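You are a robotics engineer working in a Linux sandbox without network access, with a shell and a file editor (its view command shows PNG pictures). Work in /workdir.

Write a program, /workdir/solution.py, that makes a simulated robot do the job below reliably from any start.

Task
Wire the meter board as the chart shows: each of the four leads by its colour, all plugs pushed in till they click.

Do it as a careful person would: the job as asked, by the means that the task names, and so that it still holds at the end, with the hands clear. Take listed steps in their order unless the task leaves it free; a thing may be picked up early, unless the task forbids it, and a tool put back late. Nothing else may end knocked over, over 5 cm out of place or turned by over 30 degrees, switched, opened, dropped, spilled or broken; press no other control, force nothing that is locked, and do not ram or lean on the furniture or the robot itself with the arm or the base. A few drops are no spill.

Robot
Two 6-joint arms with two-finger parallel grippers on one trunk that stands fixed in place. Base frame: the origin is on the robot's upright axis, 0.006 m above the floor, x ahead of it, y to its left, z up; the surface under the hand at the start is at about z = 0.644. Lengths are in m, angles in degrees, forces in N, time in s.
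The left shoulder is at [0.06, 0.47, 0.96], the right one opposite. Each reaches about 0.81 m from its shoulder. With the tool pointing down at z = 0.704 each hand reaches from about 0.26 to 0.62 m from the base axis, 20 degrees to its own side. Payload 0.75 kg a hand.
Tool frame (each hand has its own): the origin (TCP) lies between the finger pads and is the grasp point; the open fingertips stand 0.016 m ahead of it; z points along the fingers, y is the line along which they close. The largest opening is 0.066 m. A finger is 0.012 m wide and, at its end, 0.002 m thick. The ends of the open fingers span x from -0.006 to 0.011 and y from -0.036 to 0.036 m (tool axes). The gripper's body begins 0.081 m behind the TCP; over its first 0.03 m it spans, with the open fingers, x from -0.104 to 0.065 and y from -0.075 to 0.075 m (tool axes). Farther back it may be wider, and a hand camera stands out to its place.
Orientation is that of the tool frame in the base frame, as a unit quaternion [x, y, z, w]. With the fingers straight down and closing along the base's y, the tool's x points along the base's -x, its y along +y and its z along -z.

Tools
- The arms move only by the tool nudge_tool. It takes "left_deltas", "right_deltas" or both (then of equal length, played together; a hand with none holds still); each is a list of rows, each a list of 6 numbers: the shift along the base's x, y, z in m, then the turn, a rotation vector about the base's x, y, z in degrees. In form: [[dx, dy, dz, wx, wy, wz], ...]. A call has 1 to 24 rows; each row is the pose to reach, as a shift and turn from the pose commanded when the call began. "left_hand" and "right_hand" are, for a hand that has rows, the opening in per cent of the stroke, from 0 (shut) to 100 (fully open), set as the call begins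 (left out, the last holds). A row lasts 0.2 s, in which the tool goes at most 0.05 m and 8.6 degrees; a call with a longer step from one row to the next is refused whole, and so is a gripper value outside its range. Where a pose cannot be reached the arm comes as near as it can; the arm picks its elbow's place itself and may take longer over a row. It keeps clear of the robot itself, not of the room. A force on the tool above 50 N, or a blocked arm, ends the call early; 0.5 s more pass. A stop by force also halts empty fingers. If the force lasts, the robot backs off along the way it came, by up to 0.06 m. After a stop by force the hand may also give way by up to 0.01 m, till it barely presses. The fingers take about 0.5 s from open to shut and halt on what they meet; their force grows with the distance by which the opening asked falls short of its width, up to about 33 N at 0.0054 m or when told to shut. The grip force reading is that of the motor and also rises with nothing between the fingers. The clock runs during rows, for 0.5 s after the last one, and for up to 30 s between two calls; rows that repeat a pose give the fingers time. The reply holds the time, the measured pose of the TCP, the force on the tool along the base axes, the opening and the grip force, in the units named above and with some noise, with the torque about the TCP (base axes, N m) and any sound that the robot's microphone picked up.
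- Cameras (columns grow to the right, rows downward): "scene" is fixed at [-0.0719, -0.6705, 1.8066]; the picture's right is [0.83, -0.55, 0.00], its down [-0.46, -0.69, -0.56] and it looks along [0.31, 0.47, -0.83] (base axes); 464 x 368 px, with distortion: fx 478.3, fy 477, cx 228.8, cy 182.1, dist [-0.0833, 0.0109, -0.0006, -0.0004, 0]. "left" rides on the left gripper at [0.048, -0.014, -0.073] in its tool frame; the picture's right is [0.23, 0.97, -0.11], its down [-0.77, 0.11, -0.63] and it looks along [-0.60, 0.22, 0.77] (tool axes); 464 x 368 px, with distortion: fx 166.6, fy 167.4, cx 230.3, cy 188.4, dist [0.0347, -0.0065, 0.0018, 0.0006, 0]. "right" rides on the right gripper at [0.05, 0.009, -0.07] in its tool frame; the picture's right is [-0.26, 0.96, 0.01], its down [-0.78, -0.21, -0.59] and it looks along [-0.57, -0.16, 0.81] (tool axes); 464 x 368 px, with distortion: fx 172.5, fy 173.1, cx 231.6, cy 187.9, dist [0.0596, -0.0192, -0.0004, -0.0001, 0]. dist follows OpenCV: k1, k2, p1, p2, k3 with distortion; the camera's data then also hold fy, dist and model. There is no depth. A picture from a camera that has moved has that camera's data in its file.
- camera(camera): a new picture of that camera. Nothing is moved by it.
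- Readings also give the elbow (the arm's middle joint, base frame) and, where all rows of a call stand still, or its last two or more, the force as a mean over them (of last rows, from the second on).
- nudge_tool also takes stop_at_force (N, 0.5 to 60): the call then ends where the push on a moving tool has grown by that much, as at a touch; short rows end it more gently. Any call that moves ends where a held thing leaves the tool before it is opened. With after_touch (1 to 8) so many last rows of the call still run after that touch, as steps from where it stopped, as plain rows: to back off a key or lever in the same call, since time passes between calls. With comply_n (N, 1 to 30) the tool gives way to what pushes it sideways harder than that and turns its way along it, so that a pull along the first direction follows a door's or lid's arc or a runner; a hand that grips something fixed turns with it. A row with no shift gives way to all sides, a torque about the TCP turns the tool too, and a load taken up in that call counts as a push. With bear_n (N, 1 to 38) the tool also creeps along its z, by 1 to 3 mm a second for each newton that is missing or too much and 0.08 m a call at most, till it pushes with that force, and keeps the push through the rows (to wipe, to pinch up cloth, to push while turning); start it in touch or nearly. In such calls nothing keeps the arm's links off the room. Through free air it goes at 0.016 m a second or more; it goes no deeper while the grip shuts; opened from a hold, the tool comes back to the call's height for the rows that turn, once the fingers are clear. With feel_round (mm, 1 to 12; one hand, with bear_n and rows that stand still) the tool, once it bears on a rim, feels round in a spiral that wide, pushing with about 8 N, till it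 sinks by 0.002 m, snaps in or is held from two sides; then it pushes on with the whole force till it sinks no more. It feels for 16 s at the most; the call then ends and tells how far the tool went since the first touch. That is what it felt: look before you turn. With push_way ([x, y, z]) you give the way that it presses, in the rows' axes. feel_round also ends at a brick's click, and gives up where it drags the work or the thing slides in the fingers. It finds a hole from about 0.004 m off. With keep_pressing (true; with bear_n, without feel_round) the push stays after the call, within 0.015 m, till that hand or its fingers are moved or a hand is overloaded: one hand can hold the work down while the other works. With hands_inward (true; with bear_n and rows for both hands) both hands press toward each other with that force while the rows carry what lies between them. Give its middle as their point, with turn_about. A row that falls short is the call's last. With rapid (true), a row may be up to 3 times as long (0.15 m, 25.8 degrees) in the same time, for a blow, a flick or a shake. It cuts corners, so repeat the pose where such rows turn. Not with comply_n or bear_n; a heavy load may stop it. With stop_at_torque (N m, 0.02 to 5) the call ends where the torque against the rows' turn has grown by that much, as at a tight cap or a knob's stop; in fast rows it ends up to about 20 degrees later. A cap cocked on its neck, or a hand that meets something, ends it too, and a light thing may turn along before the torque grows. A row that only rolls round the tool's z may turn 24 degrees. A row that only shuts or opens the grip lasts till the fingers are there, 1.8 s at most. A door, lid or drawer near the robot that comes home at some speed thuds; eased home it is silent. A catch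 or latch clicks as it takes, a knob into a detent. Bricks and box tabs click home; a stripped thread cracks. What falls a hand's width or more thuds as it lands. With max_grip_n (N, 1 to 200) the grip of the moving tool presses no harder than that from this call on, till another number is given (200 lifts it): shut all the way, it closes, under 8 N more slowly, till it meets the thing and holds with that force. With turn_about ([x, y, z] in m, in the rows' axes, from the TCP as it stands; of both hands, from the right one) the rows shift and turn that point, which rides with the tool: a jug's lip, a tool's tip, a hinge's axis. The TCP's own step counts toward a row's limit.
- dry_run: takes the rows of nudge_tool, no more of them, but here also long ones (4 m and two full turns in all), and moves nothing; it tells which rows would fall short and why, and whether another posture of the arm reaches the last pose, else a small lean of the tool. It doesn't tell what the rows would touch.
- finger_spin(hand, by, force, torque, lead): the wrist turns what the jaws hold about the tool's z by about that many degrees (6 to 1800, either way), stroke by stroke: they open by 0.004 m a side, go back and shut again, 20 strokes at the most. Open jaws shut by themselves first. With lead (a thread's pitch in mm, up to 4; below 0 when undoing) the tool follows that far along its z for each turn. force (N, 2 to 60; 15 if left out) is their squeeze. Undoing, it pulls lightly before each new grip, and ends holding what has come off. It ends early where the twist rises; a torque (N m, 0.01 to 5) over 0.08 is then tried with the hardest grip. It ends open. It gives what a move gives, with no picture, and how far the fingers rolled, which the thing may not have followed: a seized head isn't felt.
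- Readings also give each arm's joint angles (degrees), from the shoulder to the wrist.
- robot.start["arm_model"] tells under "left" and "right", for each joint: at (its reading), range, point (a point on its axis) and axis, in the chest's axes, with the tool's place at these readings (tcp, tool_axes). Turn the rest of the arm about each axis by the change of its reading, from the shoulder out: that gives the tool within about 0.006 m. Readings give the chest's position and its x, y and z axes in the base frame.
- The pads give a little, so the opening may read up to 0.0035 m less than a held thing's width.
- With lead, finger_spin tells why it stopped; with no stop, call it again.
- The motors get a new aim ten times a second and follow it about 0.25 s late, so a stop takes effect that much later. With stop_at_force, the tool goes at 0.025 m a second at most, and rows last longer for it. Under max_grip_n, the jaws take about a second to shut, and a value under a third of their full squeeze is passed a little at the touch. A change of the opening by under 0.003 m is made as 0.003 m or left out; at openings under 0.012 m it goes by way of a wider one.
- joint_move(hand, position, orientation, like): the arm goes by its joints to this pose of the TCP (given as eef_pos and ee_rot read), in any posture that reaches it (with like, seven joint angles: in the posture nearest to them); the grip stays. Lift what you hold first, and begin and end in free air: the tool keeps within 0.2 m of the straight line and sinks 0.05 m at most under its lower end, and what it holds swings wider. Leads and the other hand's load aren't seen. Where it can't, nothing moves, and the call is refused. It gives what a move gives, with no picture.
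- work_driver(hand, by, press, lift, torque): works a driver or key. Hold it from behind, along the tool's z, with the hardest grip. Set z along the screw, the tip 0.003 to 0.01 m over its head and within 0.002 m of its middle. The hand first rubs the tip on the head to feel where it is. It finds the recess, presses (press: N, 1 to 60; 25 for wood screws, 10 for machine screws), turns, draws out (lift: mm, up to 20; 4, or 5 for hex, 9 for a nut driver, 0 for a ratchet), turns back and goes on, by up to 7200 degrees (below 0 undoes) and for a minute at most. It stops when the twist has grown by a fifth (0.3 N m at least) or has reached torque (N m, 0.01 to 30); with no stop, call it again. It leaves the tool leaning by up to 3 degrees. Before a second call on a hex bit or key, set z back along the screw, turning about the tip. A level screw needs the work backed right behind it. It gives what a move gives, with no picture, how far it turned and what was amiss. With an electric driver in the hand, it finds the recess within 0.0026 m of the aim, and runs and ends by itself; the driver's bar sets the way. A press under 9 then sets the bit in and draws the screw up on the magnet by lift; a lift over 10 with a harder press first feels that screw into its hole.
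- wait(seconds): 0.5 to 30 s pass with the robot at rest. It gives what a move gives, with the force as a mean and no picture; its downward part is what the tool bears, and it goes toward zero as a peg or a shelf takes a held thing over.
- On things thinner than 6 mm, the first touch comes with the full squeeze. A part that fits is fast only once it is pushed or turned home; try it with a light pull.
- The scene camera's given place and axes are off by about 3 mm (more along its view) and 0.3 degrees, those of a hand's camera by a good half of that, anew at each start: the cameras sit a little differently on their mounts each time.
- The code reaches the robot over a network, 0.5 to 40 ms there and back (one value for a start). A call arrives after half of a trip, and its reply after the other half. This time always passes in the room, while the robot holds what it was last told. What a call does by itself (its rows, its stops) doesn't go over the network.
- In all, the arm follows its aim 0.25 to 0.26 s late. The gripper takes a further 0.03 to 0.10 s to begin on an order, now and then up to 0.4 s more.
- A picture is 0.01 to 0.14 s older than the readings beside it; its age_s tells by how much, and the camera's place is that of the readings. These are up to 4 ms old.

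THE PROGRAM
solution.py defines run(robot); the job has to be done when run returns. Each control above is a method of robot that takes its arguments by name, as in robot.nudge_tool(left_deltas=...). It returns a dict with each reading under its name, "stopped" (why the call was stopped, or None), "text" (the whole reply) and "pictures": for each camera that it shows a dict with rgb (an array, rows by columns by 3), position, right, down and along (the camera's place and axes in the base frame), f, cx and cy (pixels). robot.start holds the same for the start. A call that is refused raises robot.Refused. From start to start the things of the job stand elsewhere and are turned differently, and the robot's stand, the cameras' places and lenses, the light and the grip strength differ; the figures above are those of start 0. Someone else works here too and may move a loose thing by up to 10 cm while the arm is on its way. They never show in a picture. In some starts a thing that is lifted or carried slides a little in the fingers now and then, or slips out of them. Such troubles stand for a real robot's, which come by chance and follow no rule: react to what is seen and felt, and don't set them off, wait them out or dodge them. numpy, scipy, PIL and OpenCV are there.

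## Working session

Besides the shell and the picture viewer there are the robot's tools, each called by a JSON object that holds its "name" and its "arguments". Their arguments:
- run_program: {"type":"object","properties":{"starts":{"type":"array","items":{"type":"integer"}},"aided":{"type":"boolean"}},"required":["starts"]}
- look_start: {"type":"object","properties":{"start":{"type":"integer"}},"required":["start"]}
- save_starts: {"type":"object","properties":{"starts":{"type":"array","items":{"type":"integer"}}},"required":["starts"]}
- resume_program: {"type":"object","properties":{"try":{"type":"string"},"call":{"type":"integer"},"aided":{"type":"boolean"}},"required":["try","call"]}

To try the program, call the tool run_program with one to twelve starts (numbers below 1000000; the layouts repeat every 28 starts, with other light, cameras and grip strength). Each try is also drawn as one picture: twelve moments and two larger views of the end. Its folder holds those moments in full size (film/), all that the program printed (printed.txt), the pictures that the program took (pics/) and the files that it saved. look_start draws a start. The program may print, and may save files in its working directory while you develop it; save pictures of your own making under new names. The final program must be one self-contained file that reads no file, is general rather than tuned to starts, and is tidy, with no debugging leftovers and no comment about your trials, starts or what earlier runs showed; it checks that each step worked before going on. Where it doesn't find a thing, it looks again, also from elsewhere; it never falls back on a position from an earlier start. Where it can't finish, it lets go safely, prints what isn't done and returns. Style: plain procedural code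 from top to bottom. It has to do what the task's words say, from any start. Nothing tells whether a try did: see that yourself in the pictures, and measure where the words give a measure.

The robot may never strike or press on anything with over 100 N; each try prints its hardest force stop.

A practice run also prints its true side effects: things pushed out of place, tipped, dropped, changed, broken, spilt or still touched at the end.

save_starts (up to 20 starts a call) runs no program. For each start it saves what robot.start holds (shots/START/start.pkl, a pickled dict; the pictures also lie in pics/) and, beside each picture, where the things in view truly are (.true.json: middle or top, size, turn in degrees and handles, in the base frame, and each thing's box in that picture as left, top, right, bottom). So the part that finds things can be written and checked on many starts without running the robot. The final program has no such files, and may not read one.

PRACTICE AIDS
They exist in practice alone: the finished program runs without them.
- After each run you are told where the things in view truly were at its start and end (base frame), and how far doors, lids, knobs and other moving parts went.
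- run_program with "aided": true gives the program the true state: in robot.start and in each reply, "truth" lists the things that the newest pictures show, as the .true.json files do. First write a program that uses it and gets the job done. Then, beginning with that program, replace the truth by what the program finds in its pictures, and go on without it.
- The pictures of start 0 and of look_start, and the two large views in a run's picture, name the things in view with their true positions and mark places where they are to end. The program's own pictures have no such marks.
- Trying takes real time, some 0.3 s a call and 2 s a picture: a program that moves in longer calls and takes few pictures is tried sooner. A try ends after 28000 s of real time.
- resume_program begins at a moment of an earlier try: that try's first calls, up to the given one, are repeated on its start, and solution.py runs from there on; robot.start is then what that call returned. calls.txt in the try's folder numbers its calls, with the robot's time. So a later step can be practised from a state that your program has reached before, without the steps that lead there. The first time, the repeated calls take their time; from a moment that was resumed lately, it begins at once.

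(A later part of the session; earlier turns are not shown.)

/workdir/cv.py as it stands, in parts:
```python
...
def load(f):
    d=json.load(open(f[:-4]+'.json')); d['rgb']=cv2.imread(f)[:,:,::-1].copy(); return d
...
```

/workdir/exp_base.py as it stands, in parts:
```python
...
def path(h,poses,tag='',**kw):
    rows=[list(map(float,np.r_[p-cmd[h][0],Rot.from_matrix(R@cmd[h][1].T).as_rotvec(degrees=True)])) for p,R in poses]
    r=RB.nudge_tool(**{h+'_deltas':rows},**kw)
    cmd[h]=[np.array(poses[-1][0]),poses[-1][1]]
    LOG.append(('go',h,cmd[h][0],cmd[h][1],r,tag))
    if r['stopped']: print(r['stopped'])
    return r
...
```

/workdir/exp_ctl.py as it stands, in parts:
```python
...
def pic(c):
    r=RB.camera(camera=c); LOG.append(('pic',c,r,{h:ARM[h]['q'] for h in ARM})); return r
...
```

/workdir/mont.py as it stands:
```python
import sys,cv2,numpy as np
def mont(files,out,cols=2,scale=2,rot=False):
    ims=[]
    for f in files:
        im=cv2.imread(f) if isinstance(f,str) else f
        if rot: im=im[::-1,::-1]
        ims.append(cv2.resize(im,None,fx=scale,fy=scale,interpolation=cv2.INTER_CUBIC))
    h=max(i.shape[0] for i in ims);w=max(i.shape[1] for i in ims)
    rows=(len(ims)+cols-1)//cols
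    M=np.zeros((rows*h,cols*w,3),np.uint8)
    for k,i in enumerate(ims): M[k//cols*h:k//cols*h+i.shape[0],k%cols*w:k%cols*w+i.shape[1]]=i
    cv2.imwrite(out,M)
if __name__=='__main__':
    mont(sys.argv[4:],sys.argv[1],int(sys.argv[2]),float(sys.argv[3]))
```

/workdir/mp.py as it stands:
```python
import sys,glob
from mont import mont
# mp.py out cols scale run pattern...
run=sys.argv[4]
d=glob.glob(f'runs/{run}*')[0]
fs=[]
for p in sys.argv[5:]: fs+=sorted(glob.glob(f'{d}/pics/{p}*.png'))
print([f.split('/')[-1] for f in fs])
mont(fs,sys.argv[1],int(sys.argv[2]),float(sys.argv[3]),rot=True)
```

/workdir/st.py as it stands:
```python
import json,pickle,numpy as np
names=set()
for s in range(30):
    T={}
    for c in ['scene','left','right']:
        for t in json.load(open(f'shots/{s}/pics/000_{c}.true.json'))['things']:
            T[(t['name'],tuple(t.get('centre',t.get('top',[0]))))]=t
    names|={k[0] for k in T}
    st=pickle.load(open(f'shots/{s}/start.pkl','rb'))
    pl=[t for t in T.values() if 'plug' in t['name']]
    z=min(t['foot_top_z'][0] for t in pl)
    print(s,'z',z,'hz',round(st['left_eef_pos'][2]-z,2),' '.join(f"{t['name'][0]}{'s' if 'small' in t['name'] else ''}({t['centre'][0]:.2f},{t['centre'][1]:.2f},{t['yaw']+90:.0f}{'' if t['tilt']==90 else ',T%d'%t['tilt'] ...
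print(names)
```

View /workdir/start0/pics/000_scene.png

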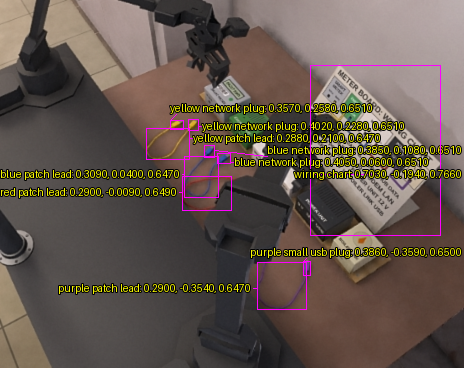

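View /workdir/v/a.png

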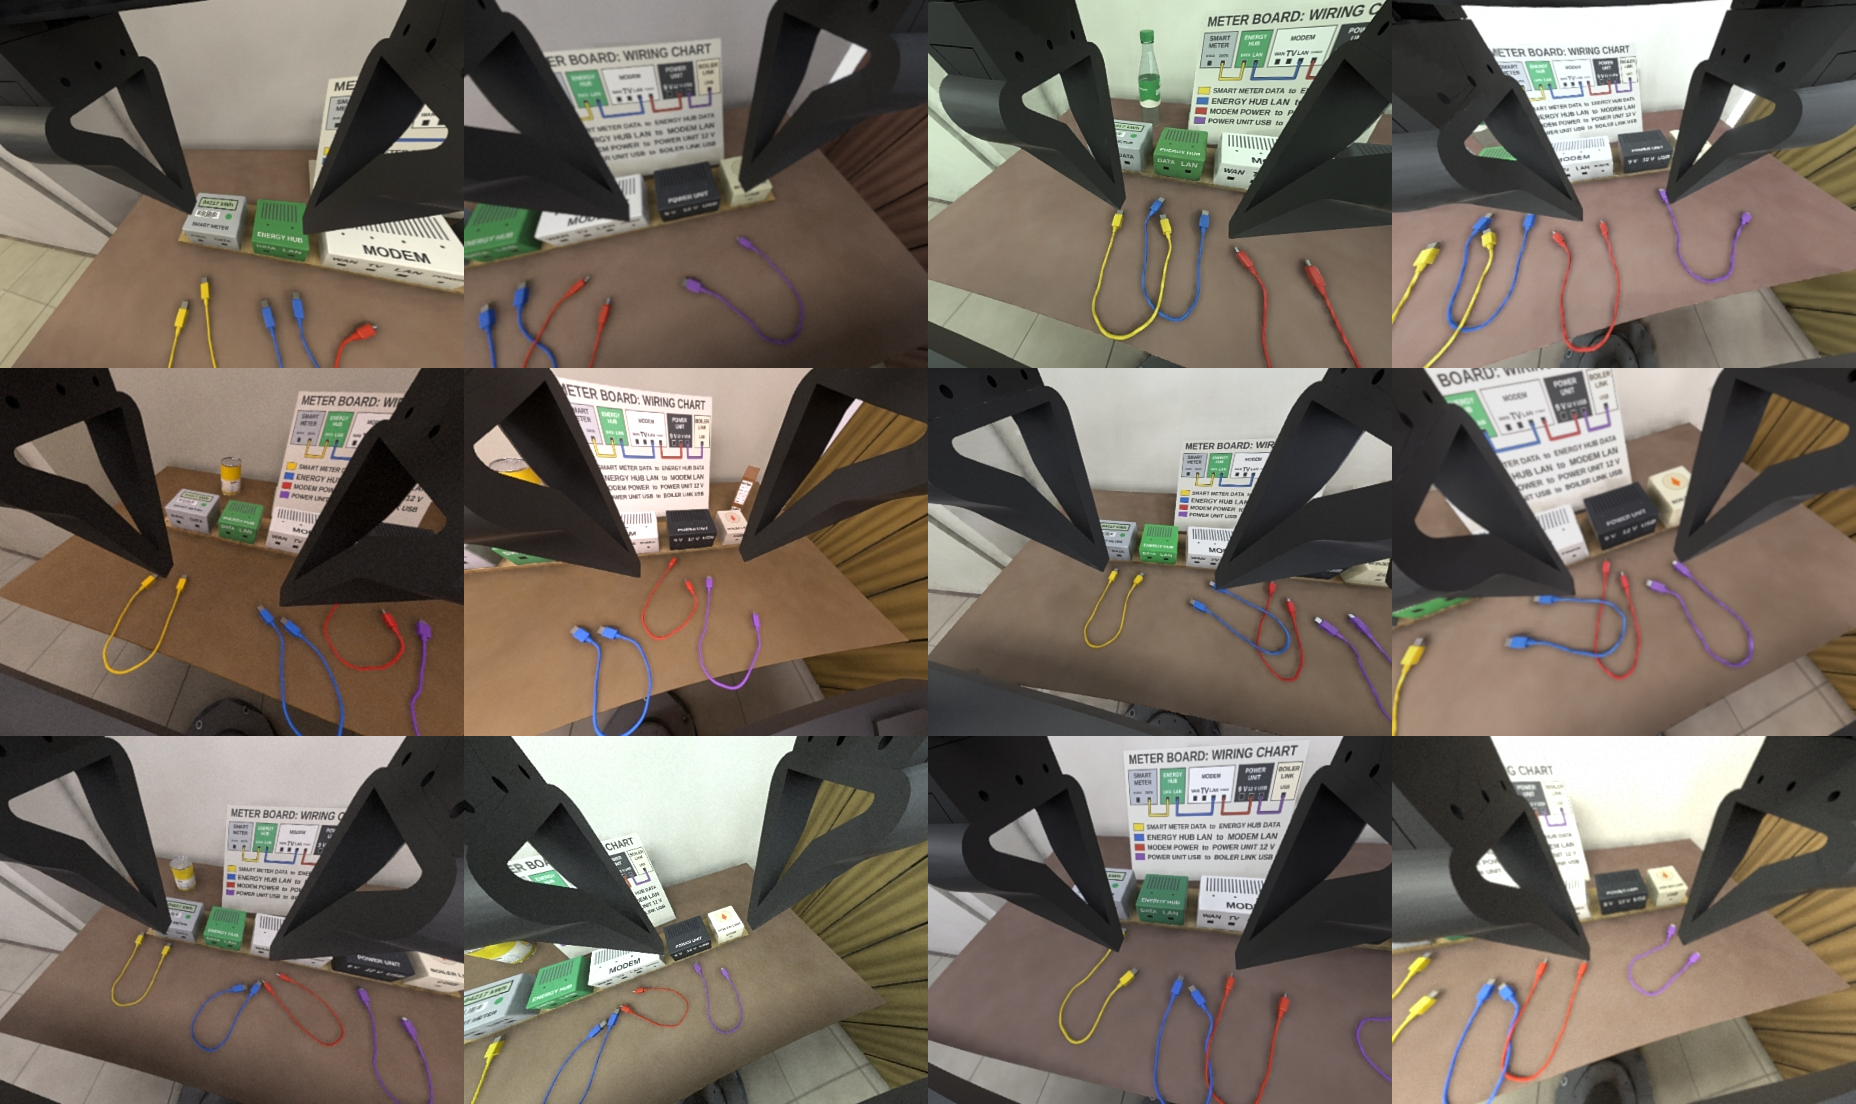

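```bash
cd /workdir && ls runs/007_start0/pics | grep png | head -50 | tr '\n' ' '; python3 mp.py v/b.png 2 2 007 011 013 017 032
```

```text
000_left.png 000_right.png 000_scene.png 011_left.png 013_left.png 015_left.png 017_left.png 027_left.png 029_right.png 030_scene.png 032_left.png 034_left.png 036_left.png 038_left.png 040_left.png 041_right.png 043_left.png 046_left.png 048_left.png 050_left.png 052_left.png 053_right.png 055_left.png 057_left.png 059_left.png 062_left.png 064_left.png 065_right.png 066_right.png ['011_left.png', '013_left.png', '017_left.png', '032_left.png']
```

View /workdir/v/b.png

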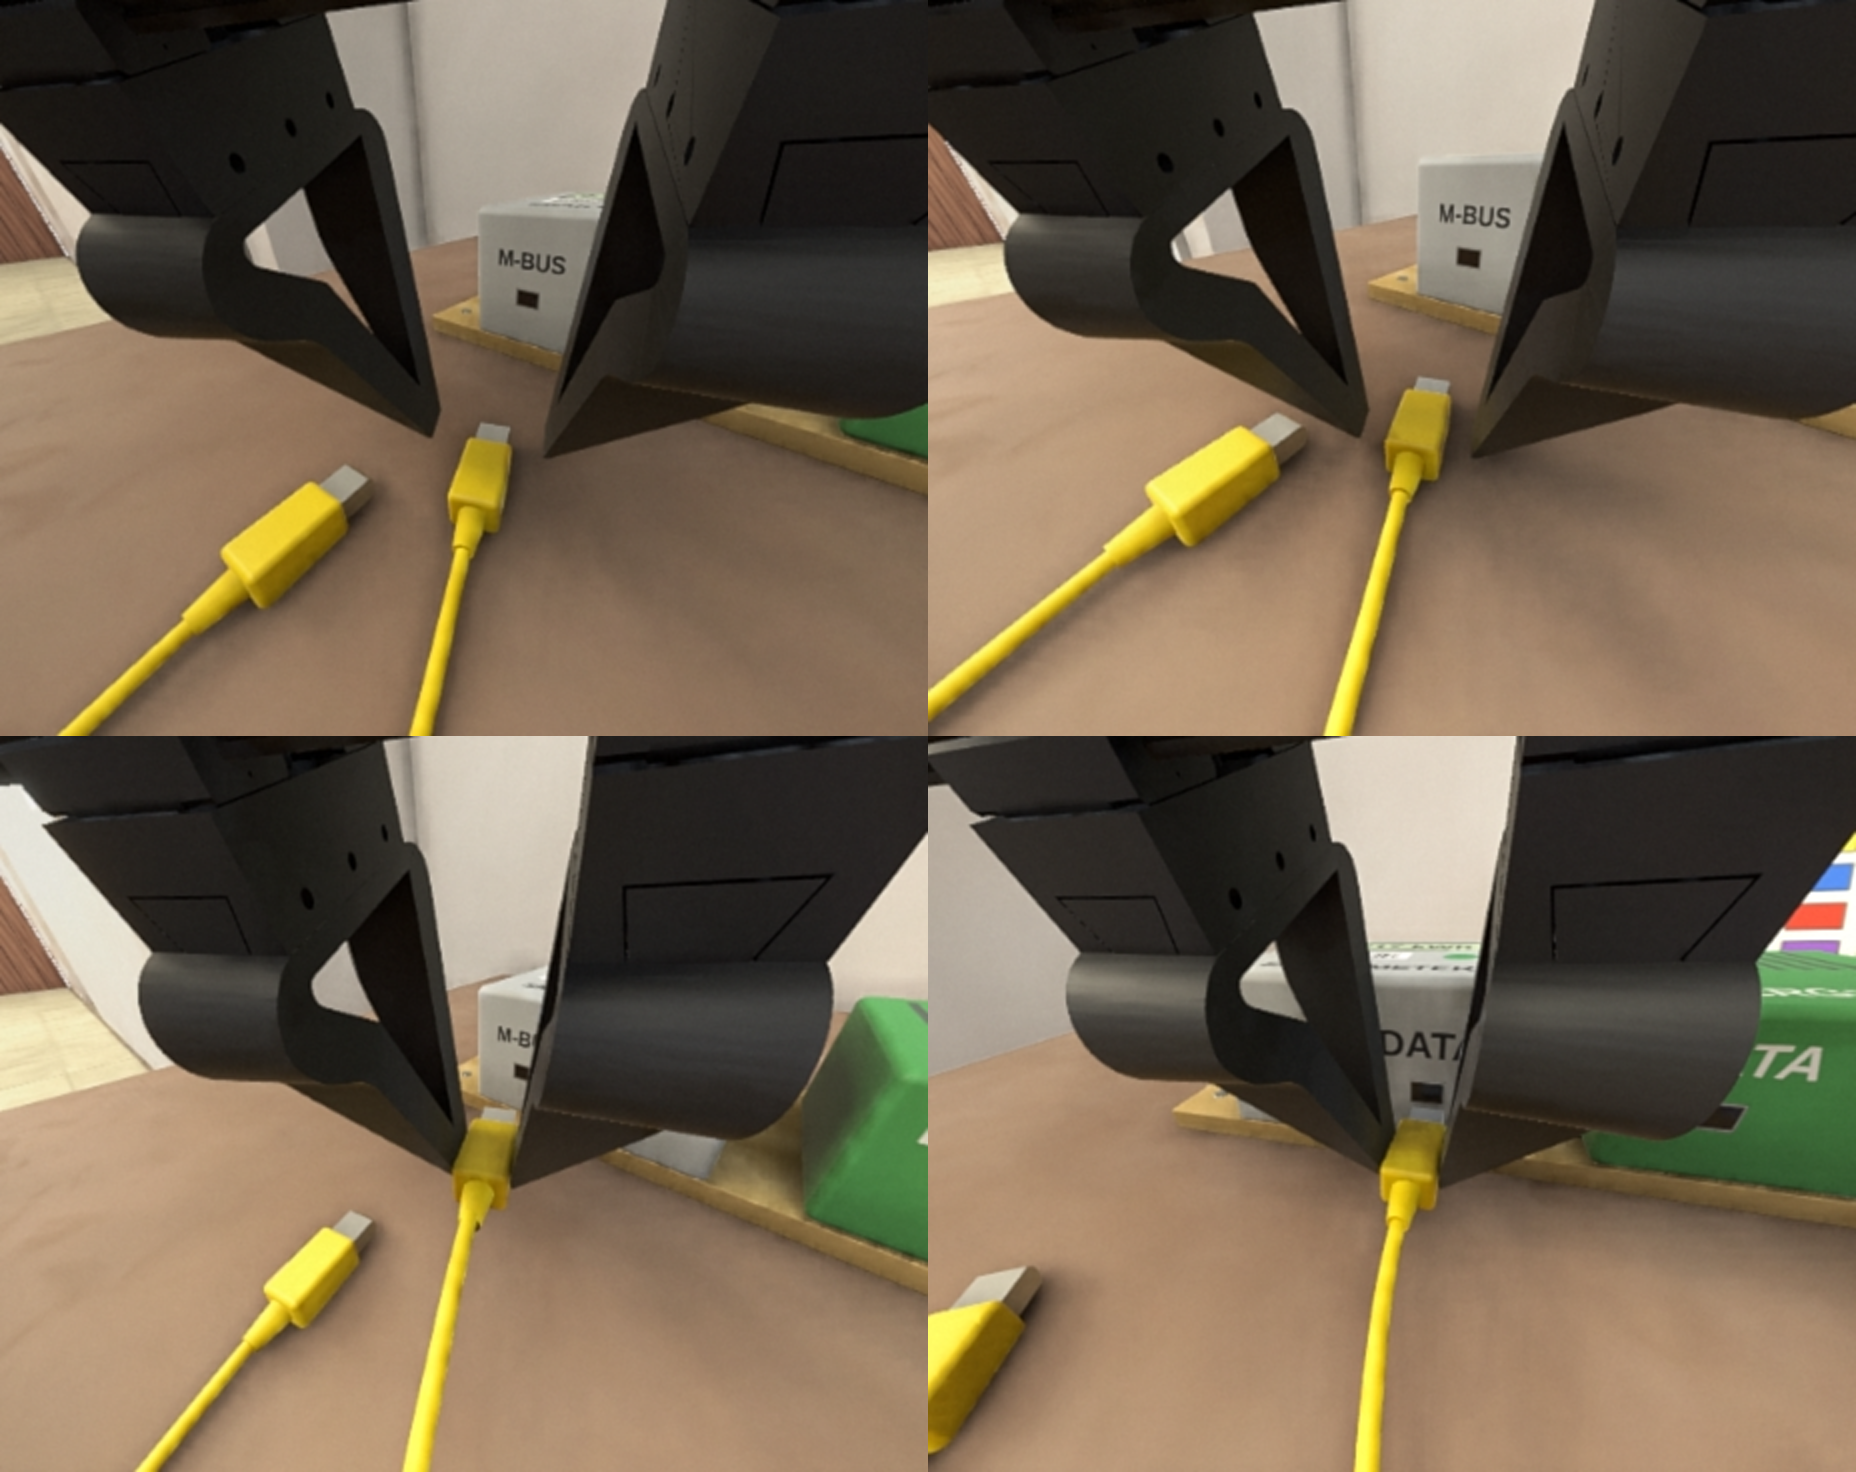

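```bash
cd /workdir && python3 st.py | cut -c1-230 | sed -n '1,2p;29,31p'; python3 -c "
import pickle,numpy as np
np.set_printoptions(precision=5,suppress=True,linewidth=200)
A=[]
for s in range(40):
    S=pickle.load(open(f'shots/{s}/start.pkl','rb'));A.append(S['left_eef_pos']+S['right_eef_pos']+S['left_ee_rot']+[S['left_gripper_width']]+list(S['chest position']))
A=np.array(A);print(A.min(0));print(A.max(0));print(S['pictures']['left']['right'],S['pictures']['left']['position'])
M=[]
for s in range(40):
    S=pickle.load(open(f'shots/{s}/start.pkl','rb'))
    for h in('left','right'):
        m=S['arm_model'][h];c=S['pictures'][h];R=np.array(m['tool_axes']);M.append(np.r_[R@(c['position']-np.array(m['tcp'])-S['chest position']),R@c['along'],c['f']])
M=np.array(M)
for k in(0,1):print(M[k::2].min(0),M[k::2].max(0))
"; grep -v "stops so far" runs/008_start0/out.txt | grep "poke yellow" | head -14; grep -v "stops so far" runs/008_start0/out.txt | grep -E "^push|>>" | cut -c1-220 | head -24
```

```text
0 z 0.644 hz 0.31 y(0.36,0.26,3) y(0.40,0.23,23) b(0.39,0.11,23) b(0.41,0.06,7) r(0.40,-0.03,-60) r(0.34,-0.08,-16) p(0.34,-0.24,58) ps(0.39,-0.36,43)
1 z 0.767 hz 0.25 y(0.41,0.28,8) y(0.42,0.17,29) b(0.47,0.20,-17) b(0.46,0.10,1) r(0.40,0.02,39) r(0.41,-0.08,13) p(0.48,-0.26,3) ps(0.38,-0.44,-53)
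28 z 0.644 hz 0.33 y(0.39,0.28,15) y(0.41,0.23,26) b(0.39,0.11,23) b(0.41,0.06,7) r(0.40,-0.03,-59) r(0.34,-0.08,-17) p(0.34,-0.24,56) ps(0.39,-0.36,41)
29 z 0.767 hz 0.33 y(0.41,0.28,8) y(0.42,0.17,28) b(0.47,0.20,-15) b(0.45,0.10,2) r(0.40,0.02,39) r(0.41,-0.08,13) p(0.48,-0.26,3) ps(0.38,-0.44,-53)
{'purple small usb plug', 'blue network plug', 'yellow patch lead', 'food carton', 'purple patch lead', 'yellow network plug', 'red patch lead', 'red power plug', 'toilet roll', 'food tin', 'purple usb plug', 'wiring chart', 'pres
[ 0.2606  0.0636  0.9262  0.2657 -0.3696  0.9433 -0.001   1.      0.002  -0.007   0.0659 -0.0002 -0.0003  0.9597]
[ 0.4132  0.3306  1.1493  0.4693 -0.0419  1.1108  0.001   1.      0.007  -0.003   0.0661  0.0002  0.0002  0.9603]
[-0.228   0.9737 -0.0066] [0.3353 0.1476 1.0547]
[  0.04249  -0.0196   -0.0763   -0.65314   0.08599   0.74934 125.     ] [  0.05454  -0.00753  -0.07003  -0.51134   0.23273   0.84791 212.3    ]
[  0.04536   0.00613  -0.07584  -0.65649  -0.20911   0.74651 130.4    ] [  0.05681   0.01749  -0.06972  -0.49896  -0.08104   0.85164 214.7    ]
poke yellow_n 0.8 -1.4 -3.8 1.4 -2.1 0.9 0.7 -2.0 1.8 0.1 -3.1 -11.2 4.7 5.1
poke yellow_n -2.8 -2.9 -4.5 -2.5 -3.3 0.5 -2.7 -4.2 1.7 -3.5 -4.9 -11.9 5.0 6.5
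poke yellow_n 1.9 2.5 -5.3 1.5 1.0 0.7 1.4 0.2 1.8 1.2 -1.3 -10.3 4.0 4.4
poke yellow_n 0.6 1.4 -4.7 1.1 -0.4 0.4 -0.1 -0.1 3.0 -0.3 -0.3 -9.2 4.9 5.4
poke yellow_n 0.3 2.6 -2.9 -0.4 2.4 2.1 -0.4 2.9 4.7 -0.6 1.6 -8.1 4.6 2.9
poke yellow_n 1.9 -3.0 -3.3 2.6 -2.0 1.6 2.2 -2.6 1.8 1.8 -5.2 -10.9 5.2 4.9
poke yellow_n 2.1 -2.8 -4.4 1.7 -3.3 1.3 1.9 -4.1 1.8 1.9 -4.8 -9.9 4.3 4.7
poke yellow_n 1.4 -1.9 -4.5 1.4 -2.3 1.0 1.3 -3.1 1.9 0.9 -4.0 -12.4 5.8 5.2
poke yellow_n 2.2 0.2 -4.4 2.2 0.6 0.8 2.0 -0.2 1.7 1.5 -0.9 -11.0 3.9 4.3
poke yellow_n -1.2 -0.5 -4.4 -0.6 -1.0 0.6 -1.6 -2.1 1.5 -2.3 -3.7 -11.0 3.9 5.3
poke yellow_n -2.8 -2.3 -4.1 -3.1 -2.2 1.7 -3.4 -3.0 1.4 -4.0 -5.3 -12.0 5.2 5.6
poke yellow_n 1.0 0.9 -4.5 1.2 0.0 0.9 0.7 -0.2 2.7 0.1 -0.9 -11.2 3.7 5.0
poke yellow_n 0.7 -0.7 -4.3 1.3 -1.1 1.2 0.1 -1.9 2.0 -0.1 -3.2 -12.5 4.1 4.9
poke yellow_n 3.0 2.9 -4.4 2.0 2.6 1.1 1.9 1.8 1.9 1.6 1.1 -11.5 3.6 5.0
push0 [467.  205.8 690.2] F [-12.1, 7.9, 9.3] w 0.0136 33.1 [([0.469, 0.204, 0.679], -2.0, 90, [0.673, 0.686])]
   >> ['heard: snap']
push4 [470.1 205.9 690.4] F [-14.2, 5.2, 9.6] w 0.0136 33.3 [([0.472, 0.204, 0.679], -2.0, 90, [0.673, 0.686])]
push8 [470.3 205.8 690.4] F [-27.6, 8.7, 13.5] w 0.0136 32.6 [([0.472, 0.204, 0.679], -2.0, 89, [0.672, 0.686])]
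push12 [470.5 205.5 690.5] F [-32.7, 10.8, 14.0] w 0.0136 32.4 [([0.472, 0.204, 0.68], -2.0, 88, [0.672, 0.687])]
push16 [470.4 205.4 690.5] F [-39.2, 13.9, 13.2] w 0.0136 33.1 [([0.471, 0.204, 0.68], -2.0, 88, [0.672, 0.687])]
push20 [469.6 206.  691. ] F [-0.1, 0.9, 6.9] w 0.0136 32.6 [([0.471, 0.204, 0.68], -2.0, 88, [0.672, 0.687])]
push0 [ 451.5 -140.9  690.4] F [-6.9, -3.7, 4.9] w 0.0108 33.3 [([0.451, -0.144, 0.678], -2.0, 91, [0.672, 0.685])]
push4 [ 451.6 -140.9  690.4] F [-10.9, -3.5, 3.6] w 0.0108 33.4 [([0.451, -0.144, 0.678], -2.0, 91, [0.672, 0.685])]
push8 [ 453.5 -139.4  690.9] F [-9.7, -0.8, 2.3] w 0.0108 32.9 [([0.453, -0.143, 0.679], -1.0, 91, [0.673, 0.685])]
push12 [ 456.6 -139.4  690.9] F [-12.4, -0.7, 0.6] w 0.0108 32.9 [([0.456, -0.143, 0.679], -1.0, 91, [0.673, 0.685])]
push16 [ 459.3 -139.4  691.2] F [-16.5, -0.4, 0.7] w 0.0108 32.9 [([0.459, -0.143, 0.679], -1.0, 91, [0.672, 0.685])]
push20 [ 459.6 -139.3  691. ] F [-26.0, -0.5, 1.7] w 0.0108 33.0 [([0.459, -0.143, 0.679], -1.0, 91, [0.672, 0.685])]
push24 [ 459.8 -139.3  691.1] F [-31.8, -1.5, 6.1] w 0.0108 33.0 [([0.459, -0.143, 0.679], -1.0, 91, [0.673, 0.685])]
push28 [ 459.8 -139.4  690.7] F [-36.9, -1.9, 5.4] w 0.0108 33.6 [([0.459, -0.143, 0.679], -1.0, 91, [0.673, 0.685])]
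push32 [ 460.  -139.3  690.8] F [-42.1, -4.1, 7.4] w 0.0108 32.8 [([0.459, -0.143, 0.679], -1.0, 90, [0.673, 0.685])]
```

```bash
cd /workdir && mkdir -p src && cat > src/a_head.py <<'EOF'
"""Wire the meter board: plug each of the four leads into the two sockets that the chart gives it."""
import itertools

import cv2
import numpy as np
from scipy.optimize import least_squares
from scipy.spatial import ConvexHull
from scipy.spatial.transform import Rotation

MM = 0.001
UP = np.array([0.0, 0.0, 1.0])

# The board's sockets from left to right: distance from the first one (mm at scale 1) and kind.
SOCKETS = {
    "SMART METER M-BUS": (0, "network"), "SMART METER DATA": (60, "network"),
    "ENERGY HUB DATA": (155, "network"), "ENERGY HUB LAN": (205, "network"),
    "MODEM WAN": (295, "network"), "MODEM TV": (340, "network"),
    "MODEM LAN": (385, "network"), "MODEM POWER": (435, "power"),
    "POWER UNIT 9 V": (520, "power"), "POWER UNIT 12 V": (565, "power"),
    "POWER UNIT USB": (610, "usb"), "BOILER LINK USB": (710, "small usb"),
}
CHART = {
    "yellow": ("SMART METER DATA", "ENERGY HUB DATA"),
    "blue": ("ENERGY HUB LAN", "MODEM LAN"),
    "red": ("MODEM POWER", "POWER UNIT 12 V"),
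    "purple": ("POWER UNIT USB", "BOILER LINK USB"),
}

JOINTS = [0, 1, 3, 4, 5, 6]  # the readings that belong to the six moving joints
STIFFNESS = np.array([150.0, 330.0, 330.0, 60.0, 240.0, 60.0])  # N m per radian
FRICTION_LAG = np.radians([0.22, 1.15, 0.45, 0.25, 0.3, 0.28])  # how far a moving joint trails its aim
# Likely size of an arm's errors: joint offsets, sag, shift of its base, turn of its camera.
ERROR_SPREAD = np.array([0.02, 0.008, 0.008, 0.06, 0.03, 0.04] + [0.007] * 4 + [0.004] * 3 + [0.004] * 3)

STROKE = 0.066
# One finger in tool axes (mm, y counted from its pad): three sharp outline edges, and two blocks that cover it.
FINGER_EDGES = np.array([[[-22.61, 5.93, -44.13], [-2.35, 0.34, 13.07]],
                         [[-1.6, 0.0, 15.62], [6.68, 0.0, 15.68]],
                         [[8.59, 3.15, 14.54], [15.51, 17.27, -19.13]]])
FINGER_BLOCKS = (
    [[-2, 0, 16], [8.5, 0, 16], [-2, 3, 16], [8.5, 3, 16], [16, 18, -19], [-14, 18, -19],
     [16, 3, -42], [-23, 3, -44], [16, 18, -42]],
    [[16, 10, -17], [16, 42, -17], [0, 42, -17], [20, 42, -32], [20, 10, -32], [-23, 5, -44], [-40, 5, -75],
     [16, 5, -44], [16, 5, -75], [16, 75, -75], [16, 55, -40], [-20, 55, -40]],
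)
EOF
cat > src/b_arm.py <<'EOF'


# ---------------------------------------------------------------- geometry and kinematics

def unit(v):
    return v / np.linalg.norm(v, axis=-1, keepdims=True)


def turn(vector):
    return Rotation.from_rotvec(vector).as_matrix()


def turn_between(first, second):
    return Rotation.from_matrix(second @ first.T).as_rotvec()


def level_axes(yaw):
    """Axes with x along the heading (degrees), y to its left and z up."""
    return turn(UP * np.radians(yaw))


def tool_axes(yaw, pitch, roll=0.0):
    """Tool axes with the fingers pointing down and leaning toward the heading by pitch."""
    return Rotation.from_euler("ZXY", [yaw, roll, 180.0 - pitch], degrees=True).as_matrix()


def make_arm(robot, name):
    model = robot.start["arm_model"][name]
    chest, chest_axes = np.array(robot.start["chest position"]), np.array(robot.start["chest axes"])
    axes = unit(np.array(model["axis"])[JOINTS] @ chest_axes)
    arm = {
        "robot": robot, "name": name, "side": 1 if name == "left" else -1,
        "at": np.radians(model["at"])[JOINTS], "range": np.radians(model["range"])[JOINTS],
        "points": np.array(model["point"])[JOINTS] @ chest_axes + chest, "axes": axes,
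        "skews": np.cross(np.eye(3), axes[:, None]), "tcp": model["tcp"] @ chest_axes + chest,
        "tool": Rotation.from_matrix((model["tool_axes"] @ chest_axes).T).as_matrix(),
        "error": np.zeros(len(ERROR_SPREAD)), "opening": 100.0, "synced": False,
        "lag": np.stack([np.radians([0.0, 0.6, 0.5, 0.0, 0.0, 0.0]), FRICTION_LAG], axis=1),
        "lag_doubt": np.tile(np.diag(np.radians([0.5, 0.25]) ** 2), (6, 1, 1)),
    }
    picture = robot.start["pictures"][name]
    arm["mount"] = (picture["position"] - arm["tcp"]) @ arm["tool"]
    arm["mount_axes"] = arm["tool"].T @ picture_axes(picture)
    arm["mount_shift"] = np.zeros(3)
    take_readings(arm, robot.start)
    arm["aim"] = arm["q"]
    return arm


def chain(arm, q):
    """Tool position, tool axes and Jacobian by the arm's model, for one or many sets of joint angles."""
    angles = (q - arm["at"])[..., None, None]
    turns = np.eye(3) + np.sin(angles) * arm["skews"] + (1 - np.cos(angles)) * (arm["skews"] @ arm["skews"])
    frame, shift, points, axes = np.zeros(q.shape[:-1] + (3, 3)) + np.eye(3), 0.0, [], []
    for i in range(6):
        points.append(frame @ arm["points"][i] + shift)
        axes.append(frame @ arm["axes"][i])
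        frame = frame @ turns[..., i, :, :]
        shift = points[i] - frame @ arm["points"][i]
    tcp, points, axes = frame @ arm["tcp"] + shift, np.stack(points, -1), np.stack(axes, -1)
    return tcp, frame @ arm["tool"], np.concatenate([np.cross(axes, tcp[..., None] - points, axis=-2), axes], -2)


def true_chain(arm, q):
    """Like chain, but with the errors that the calibration found."""
    error = arm["error"]
    tcp, axes, jacobian = chain(arm, q + error[:6] + np.r_[0, error[6:10], 0] * chain(arm, q)[2][..., 2, :])
    return tcp + error[10:13], axes, jacobian


def tool_pose(arm):
    return true_chain(arm, arm["q"])[:2]


def solve(arm, position, axes, q, model=true_chain, rounds=25):
    """Joint angles near q that give this pose, and by how much they miss it."""
    for _ in range(rounds):
        tcp, tool, jacobian = model(arm, q)
        miss = np.r_[position - tcp, turn_between(tool, axes)]
        if np.abs(miss).max() < 1e-5:
            break
        step = np.linalg.solve(jacobian.T @ jacobian + 1e-5 * np.eye(6), jacobian.T @ miss)
        q = np.clip(q + step * min(1.0, 0.4 / np.abs(step).max()), *arm["range"].T)
    return q, np.abs(miss).max()


def trace(arm, q, poses, stride=0.03):
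    """Joint angles along straight lines from q through the poses, or None where the way is out of reach."""
    path, (position, axes) = [], true_chain(arm, q)[:2]
    for goal, goal_axes in poses:
        shift, twist = goal - position, turn_between(axes, goal_axes)
        count = int(max(np.linalg.norm(shift), np.linalg.norm(twist) * 0.25) / stride) + 1
        for share in np.arange(1, count + 1) / count:
            q, miss = solve(arm, position + share * shift, turn(share * twist) @ axes, q)
            if miss > 0.002:
                return None
            path.append(q)
        position, axes = np.asarray(goal), goal_axes
    return np.array(path)


def take_readings(arm, reply):
    name = arm["name"]
    q = np.radians(reply[name + "_joint angles"])[JOINTS]
    arm["q"] = solve(arm, reply[name + "_eef_pos"], chain(arm, q)[1], q, chain, 1)[0]
    arm["force"] = np.array(reply[name + "_ft_force"])
    arm["width"] = reply[name + "_gripper_width"]
    arm["clicked"] = any(line.startswith("heard") and ("snap" in line or "click" in line)
                         for line in reply["text"].splitlines())
EOF
cat > src/d_pics.py <<'EOF'


# ---------------------------------------------------------------- pictures

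def picture_axes(picture):
    return Rotation.from_matrix(np.transpose([picture["right"], picture["down"], picture["along"]])).as_matrix()


def to_pixels(lens, rays):
    """Pixel places of directions in camera axes; far outside the picture for those the lens cannot see."""
    depth = np.maximum(rays[..., 2], 1e-6)
    x, y = rays[..., 0] / depth, rays[..., 1] / depth
    k1, k2, p1, p2, k3 = lens["dist"]
    r = np.minimum(x * x + y * y, 10.0)
    gain = 1 + r * (k1 + r * (k2 + r * k3))
    u = lens["f"] * (x * gain + 2 * p1 * x * y + p2 * (r + 2 * x * x)) + lens["cx"]
    v = lens["fy"] * (y * gain + 2 * p2 * x * y + p1 * (r + 2 * y * y)) + lens["cy"]
    return np.where(r[..., None] < 3.0, np.stack([u, v], -1), -1000.0)


def to_rays(lens, pixels):
    """Unit directions in camera axes of pixel places."""
    matrix = np.array([[lens["f"], 0, lens["cx"]], [0, lens["fy"], lens["cy"]], [0, 0, 1]])
    flat = cv2.undistortPoints(np.float64(pixels).reshape(-1, 1, 2), matrix, np.float64(lens["dist"]))
    return unit(np.c_[flat[:, 0], np.ones(len(flat))]).reshape(pixels.shape[:-1] + (3,))


def project(view, points):
    return to_pixels(view["lens"], (points - view["eye"]) @ view["axes"])


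def sample(image, pixels):
    pixels = np.float32(pixels)
    return cv2.remap(image, pixels[..., 0], pixels[..., 1], cv2.INTER_LINEAR)


def blur(image, sigma):
    return cv2.GaussianBlur(image, (0, 0), sigma)


def camera_pose(arm, q):
    tcp, axes, _ = true_chain(arm, q)
    return tcp + axes @ (arm["mount"] + arm["mount_shift"]), axes @ turn(arm["error"][13:]) @ arm["mount_axes"]


def clear_of_fingers(arm, lens):
    """1 for each pixel that looks past the fingers at their present opening, else 0."""
    if "rays" not in arm:
        arm["rays"] = to_rays(lens, np.indices(lens["rgb"].shape[:2]).transpose(1, 2, 0)[..., ::-1])
    rays = arm["rays"] @ arm["mount_axes"].T
    clear = (rays[..., 2] > 0.05) & (arm["rays"][..., 2] > 0.52)
    for block, side in itertools.product(FINGER_BLOCKS, (1, -1)):
        corners = (np.array(block) * MM + [0, arm["width"] / 2, 0]) * [1, side, 1]
        faces = ConvexHull(np.vstack([corners - arm["mount"] - arm["mount_shift"], np.zeros(3)])).equations
        clear &= (rays @ faces[np.abs(faces[:, 3]) < 1e-9, :3].T).max(-1) > 0.01
    return np.float32(clear)


def make_view(arm, picture):
    axes = picture_axes(picture) @ arm["mount_axes"].T
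    q = solve(arm, picture["position"] - axes @ arm["mount"], axes, arm["q"], chain, 2)[0]
    view = {"arm": arm, "q": q, "lens": picture, "rgb": np.float32(picture["rgb"]) / 255,
            "clear": clear_of_fingers(arm, picture)}
    view["grey"] = view["rgb"].mean(2)
    view["eye"], view["axes"] = camera_pose(arm, q)
    return view


def look(arm):
    return make_view(arm, arm["robot"].camera(camera=arm["name"])["pictures"][arm["name"]])


# ---------------------------------------------------------------- calibration

def find_mount(arm, views):
    """Find how far the camera sits from its stated place, by the outline of the open fingers."""
    lens = views[0]["lens"]
    grey = np.mean([view["grey"] for view in views], axis=0)
    points, ahead = [], []
    for side, (edge, count) in itertools.product((1, -1), zip(FINGER_EDGES, (14, 5, 10))):
        first, last = (edge * MM + [0, STROKE / 2, 0]) * [1, side, 1]
        points.extend(first + np.linspace(0.1, 0.9, count)[:, None] * (last - first))
        ahead.extend([(last - first) * side * 0.01] * count)
    points = np.array(points) - arm["mount"]

    def outline(shift):
        pixels = to_pixels(lens, (points - shift) @ arm["mount_axes"])
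        along = to_pixels(lens, (points + ahead - shift) @ arm["mount_axes"]) - pixels
        return pixels, unit(along[..., ::-1] * [1, -1] + 1e-12)

    shifts = np.array(list(itertools.product(np.arange(-6, 6.1, 0.75) * MM, repeat=3)))
    pixels, outward = outline(shifts[:, None])
    soft = blur(np.log(grey + 0.04), 1.2)
    contrast = sample(soft, pixels + 2 * outward) - sample(soft, pixels - 2 * outward)
    shift = shifts[np.clip(contrast, -0.7, 0.7).sum(1).argmax()]
    pixels, outward = outline(shift)
    steps = np.arange(-5, 5.1, 0.25)
    slope = np.gradient(sample(blur(grey, 0.7), pixels[:, None] + steps[:, None] * outward[:, None]), axis=1)
    near_peak = np.abs(steps - steps[slope.argmax(1), None]) < 2
    weight = np.maximum(slope - 0.5 * slope.max(1, keepdims=True), 0) * near_peak + 1e-9
    edges = pixels + outward * (weight @ steps / weight.sum(1))[:, None]
    fit = least_squares(lambda x: np.r_[((outline(x * MM)[0] - edges) * outward).sum(1) / 0.4, x / 3],
                        shift / MM, loss="soft_l1")
    arm["mount_shift"] = fit.x * MM
    for view in views:
        view["clear"] = clear_of_fingers(arm, lens)


def find_features(view):
    """Distinctive spots of a view, found after turning it to a common direction of looking."""
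    size, focal = np.array([800, 600]), 270.0
    common = Rotation.from_euler("ZX", [-90, -125], degrees=True).as_matrix().T @ view["axes"]

    def rays_of(pixels):
        return unit(np.insert((pixels - size / 2) / focal, 2, 1.0, axis=-1)) @ common

    pixels = to_pixels(view["lens"], rays_of(np.indices(size).T))
    grey = np.uint8(255 * sample(view["grey"], pixels))
    mask = np.uint8(sample(cv2.erode(view["clear"], np.ones((9, 9)), borderValue=0), pixels) > 0.9)
    sift = cv2.SIFT_create(nfeatures=900, contrastThreshold=0.025)
    spots = {spot.pt: cv2.KeyPoint(*spot.pt, spot.size, 0, spot.response, spot.octave)
             for spot in sift.detect(grey, mask)}
    if len(spots) < 8:
        return np.zeros((0, 3)), np.zeros((0, 128))
    spots, marks = sift.compute(grey, list(spots.values()))
    return rays_of(np.array([spot.pt for spot in spots]) - 0.25), np.sqrt(marks / marks.sum(1, keepdims=True))


def add_views(world, views):
    """Keep the views, and pair their spots with those of the views kept before."""
    for view in views:
        view["spots"], view["marks"] = find_features(view)
        for index, other in enumerate(world["views"]):
            if min(len(view["spots"]), len(other["spots"])) < 8 \
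                    or not 0.025 < np.linalg.norm(view["eye"] - other["eye"]) < 0.4:
                continue
            distance = 1 - view["marks"] @ other["marks"].T
            best, two_best = distance.argmin(1), np.partition(distance, 1, axis=1)
            good = (two_best[:, 0] < 0.55 * two_best[:, 1]) & (distance.argmin(0)[best] == np.arange(len(best)))
            if good.sum() >= 8:
                keep = np.flatnonzero(good)[::good.sum() // 40 + 1]
                world["pairs"].append((np.full(len(keep), len(world["views"])), np.full(len(keep), index),
                                       view["spots"][keep], other["spots"][best[keep]]))
        world["views"].append(view)


def calibrate(world):
    """Fit both arms' errors so that the sight lines of paired spots meet; tell the share of them that do."""
    views, arms = world["views"], world["arms"]
    if not world["pairs"]:
        return 0.0
    first, second, first_rays, second_rays = map(np.concatenate, zip(*world["pairs"]))
    angles = np.array([view["q"] for view in views])
    eyes, axes = np.zeros((len(views), 3)), np.zeros((len(views), 3, 3))

    def gaps(x):
        for arm, error in zip(arms, x.reshape(2, -1)):
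            arm["error"] = error * ERROR_SPREAD
            own = [view["arm"] is arm for view in views]
            eyes[own], axes[own] = camera_pose(arm, angles[own])
        a, b = np.einsum("nij,nj->ni", axes[first], first_rays), np.einsum("nij,nj->ni", axes[second], second_rays)
        across_a, across_b = np.cross(eyes[second] - eyes[first], a), np.cross(eyes[second] - eyes[first], b)
        return (across_a * b).sum(1) / np.sqrt((across_a ** 2 + across_b ** 2).sum(1) + 1e-5)

    x = np.concatenate([arm["error"] / ERROR_SPREAD for arm in arms])
    for tolerance in np.r_[np.geomspace(0.08, 0.003, 14), [0.003] * 4]:
        gap = gaps(x)
        slope = np.array([gaps(x + step) - gap for step in 1e-4 * np.eye(len(x))]) / 1e-4
        weight = 0.15 / tolerance ** 2 / (1 + (gap / tolerance) ** 2 / 2) ** 2
        x = x - np.linalg.solve((slope * weight) @ slope.T + np.eye(len(x)), (slope * weight) @ gap + x)
    gap = gaps(x)
    for view, eye, view_axes in zip(views, eyes, axes):
        view["eye"], view["axes"] = eye, view_axes
    return np.mean(np.abs(gap) < 0.005)
EOF
cat > lib.py <<'EOF'
import glob,os,sys,json,pickle,time
_d=os.path.dirname(os.path.abspath(__file__))
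for _f in sorted(glob.glob(_d+'/src/[a-y]_*.py')): exec(compile(open(_f).read(),_f,'exec'))
np.set_printoptions(precision=2,suppress=True,linewidth=200)
from mont import mont
class Dummy:
    def __init__(s,n): s.start=pickle.load(open(f'{_d}/shots/{n}/start.pkl','rb'))
def loadpic(f):
    d=json.load(open(f[:-4]+'.json')); d['rgb']=cv2.imread(f)[:,:,::-1].copy()
    for k in('position','right','down','along','dist'): d[k]=np.array(d[k])
    return d
def viewof(arm,pic,width=0.066):
    axes=picture_axes(pic)@arm['mount_axes'].T
    arm['q']=solve(arm,pic['position']-axes@arm['mount'],axes,arm['at'],chain)[0];arm['width']=width
    return make_view(arm,pic)
def bgr(im): return np.uint8(np.clip(im,0,1)*255)[...,::-1].copy() if im.ndim==3 else cv2.cvtColor(np.uint8(np.clip(im,0,1)*255),cv2.COLOR_GRAY2BGR)
EU=np.array([57.3]*10+[1000]*3+[57.3]*3)
EOF
cat > t1.py <<'EOF'
from lib import *
ims=[]
def ov(v):
    im=cv2.resize(bgr(v['rgb']**0.6),None,fx=1,fy=1);e=cv2.Canny(np.uint8(v['clear']*255),50,100)>0;im[e]=(0,255,0);return im
for s,h in((0,'left'),(1,'right'),(4,'right'),(3,'right')):
    rb=Dummy(s);a=make_arm(rb,h);v=make_view(a,rb.start['pictures'][h]);t=time.time();find_mount(a,[v]);print(a['mount_shift']*1000,time.time()-t);ims.append(ov(v))
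    if s==0:
        ims.append(ov(viewof(a,loadpic('runs/007_start0/pics/011_left.png'),0.033)));ims.append(ov(viewof(a,loadpic('runs/007_start0/pics/017_left.png'),0.0136)))
mont(ims,'v/a.png',3,1.4,True)
EOF
python3 t1.py
```

```text
[ 2.07 -0.48 -2.98] 0.09562325477600098
[-2.09  1.79 -1.95] 0.07726478576660156
[-0.45  2.86  1.62] 0.06916213035583496
[-4.02 -1.46  0.84] 0.07124924659729004
```

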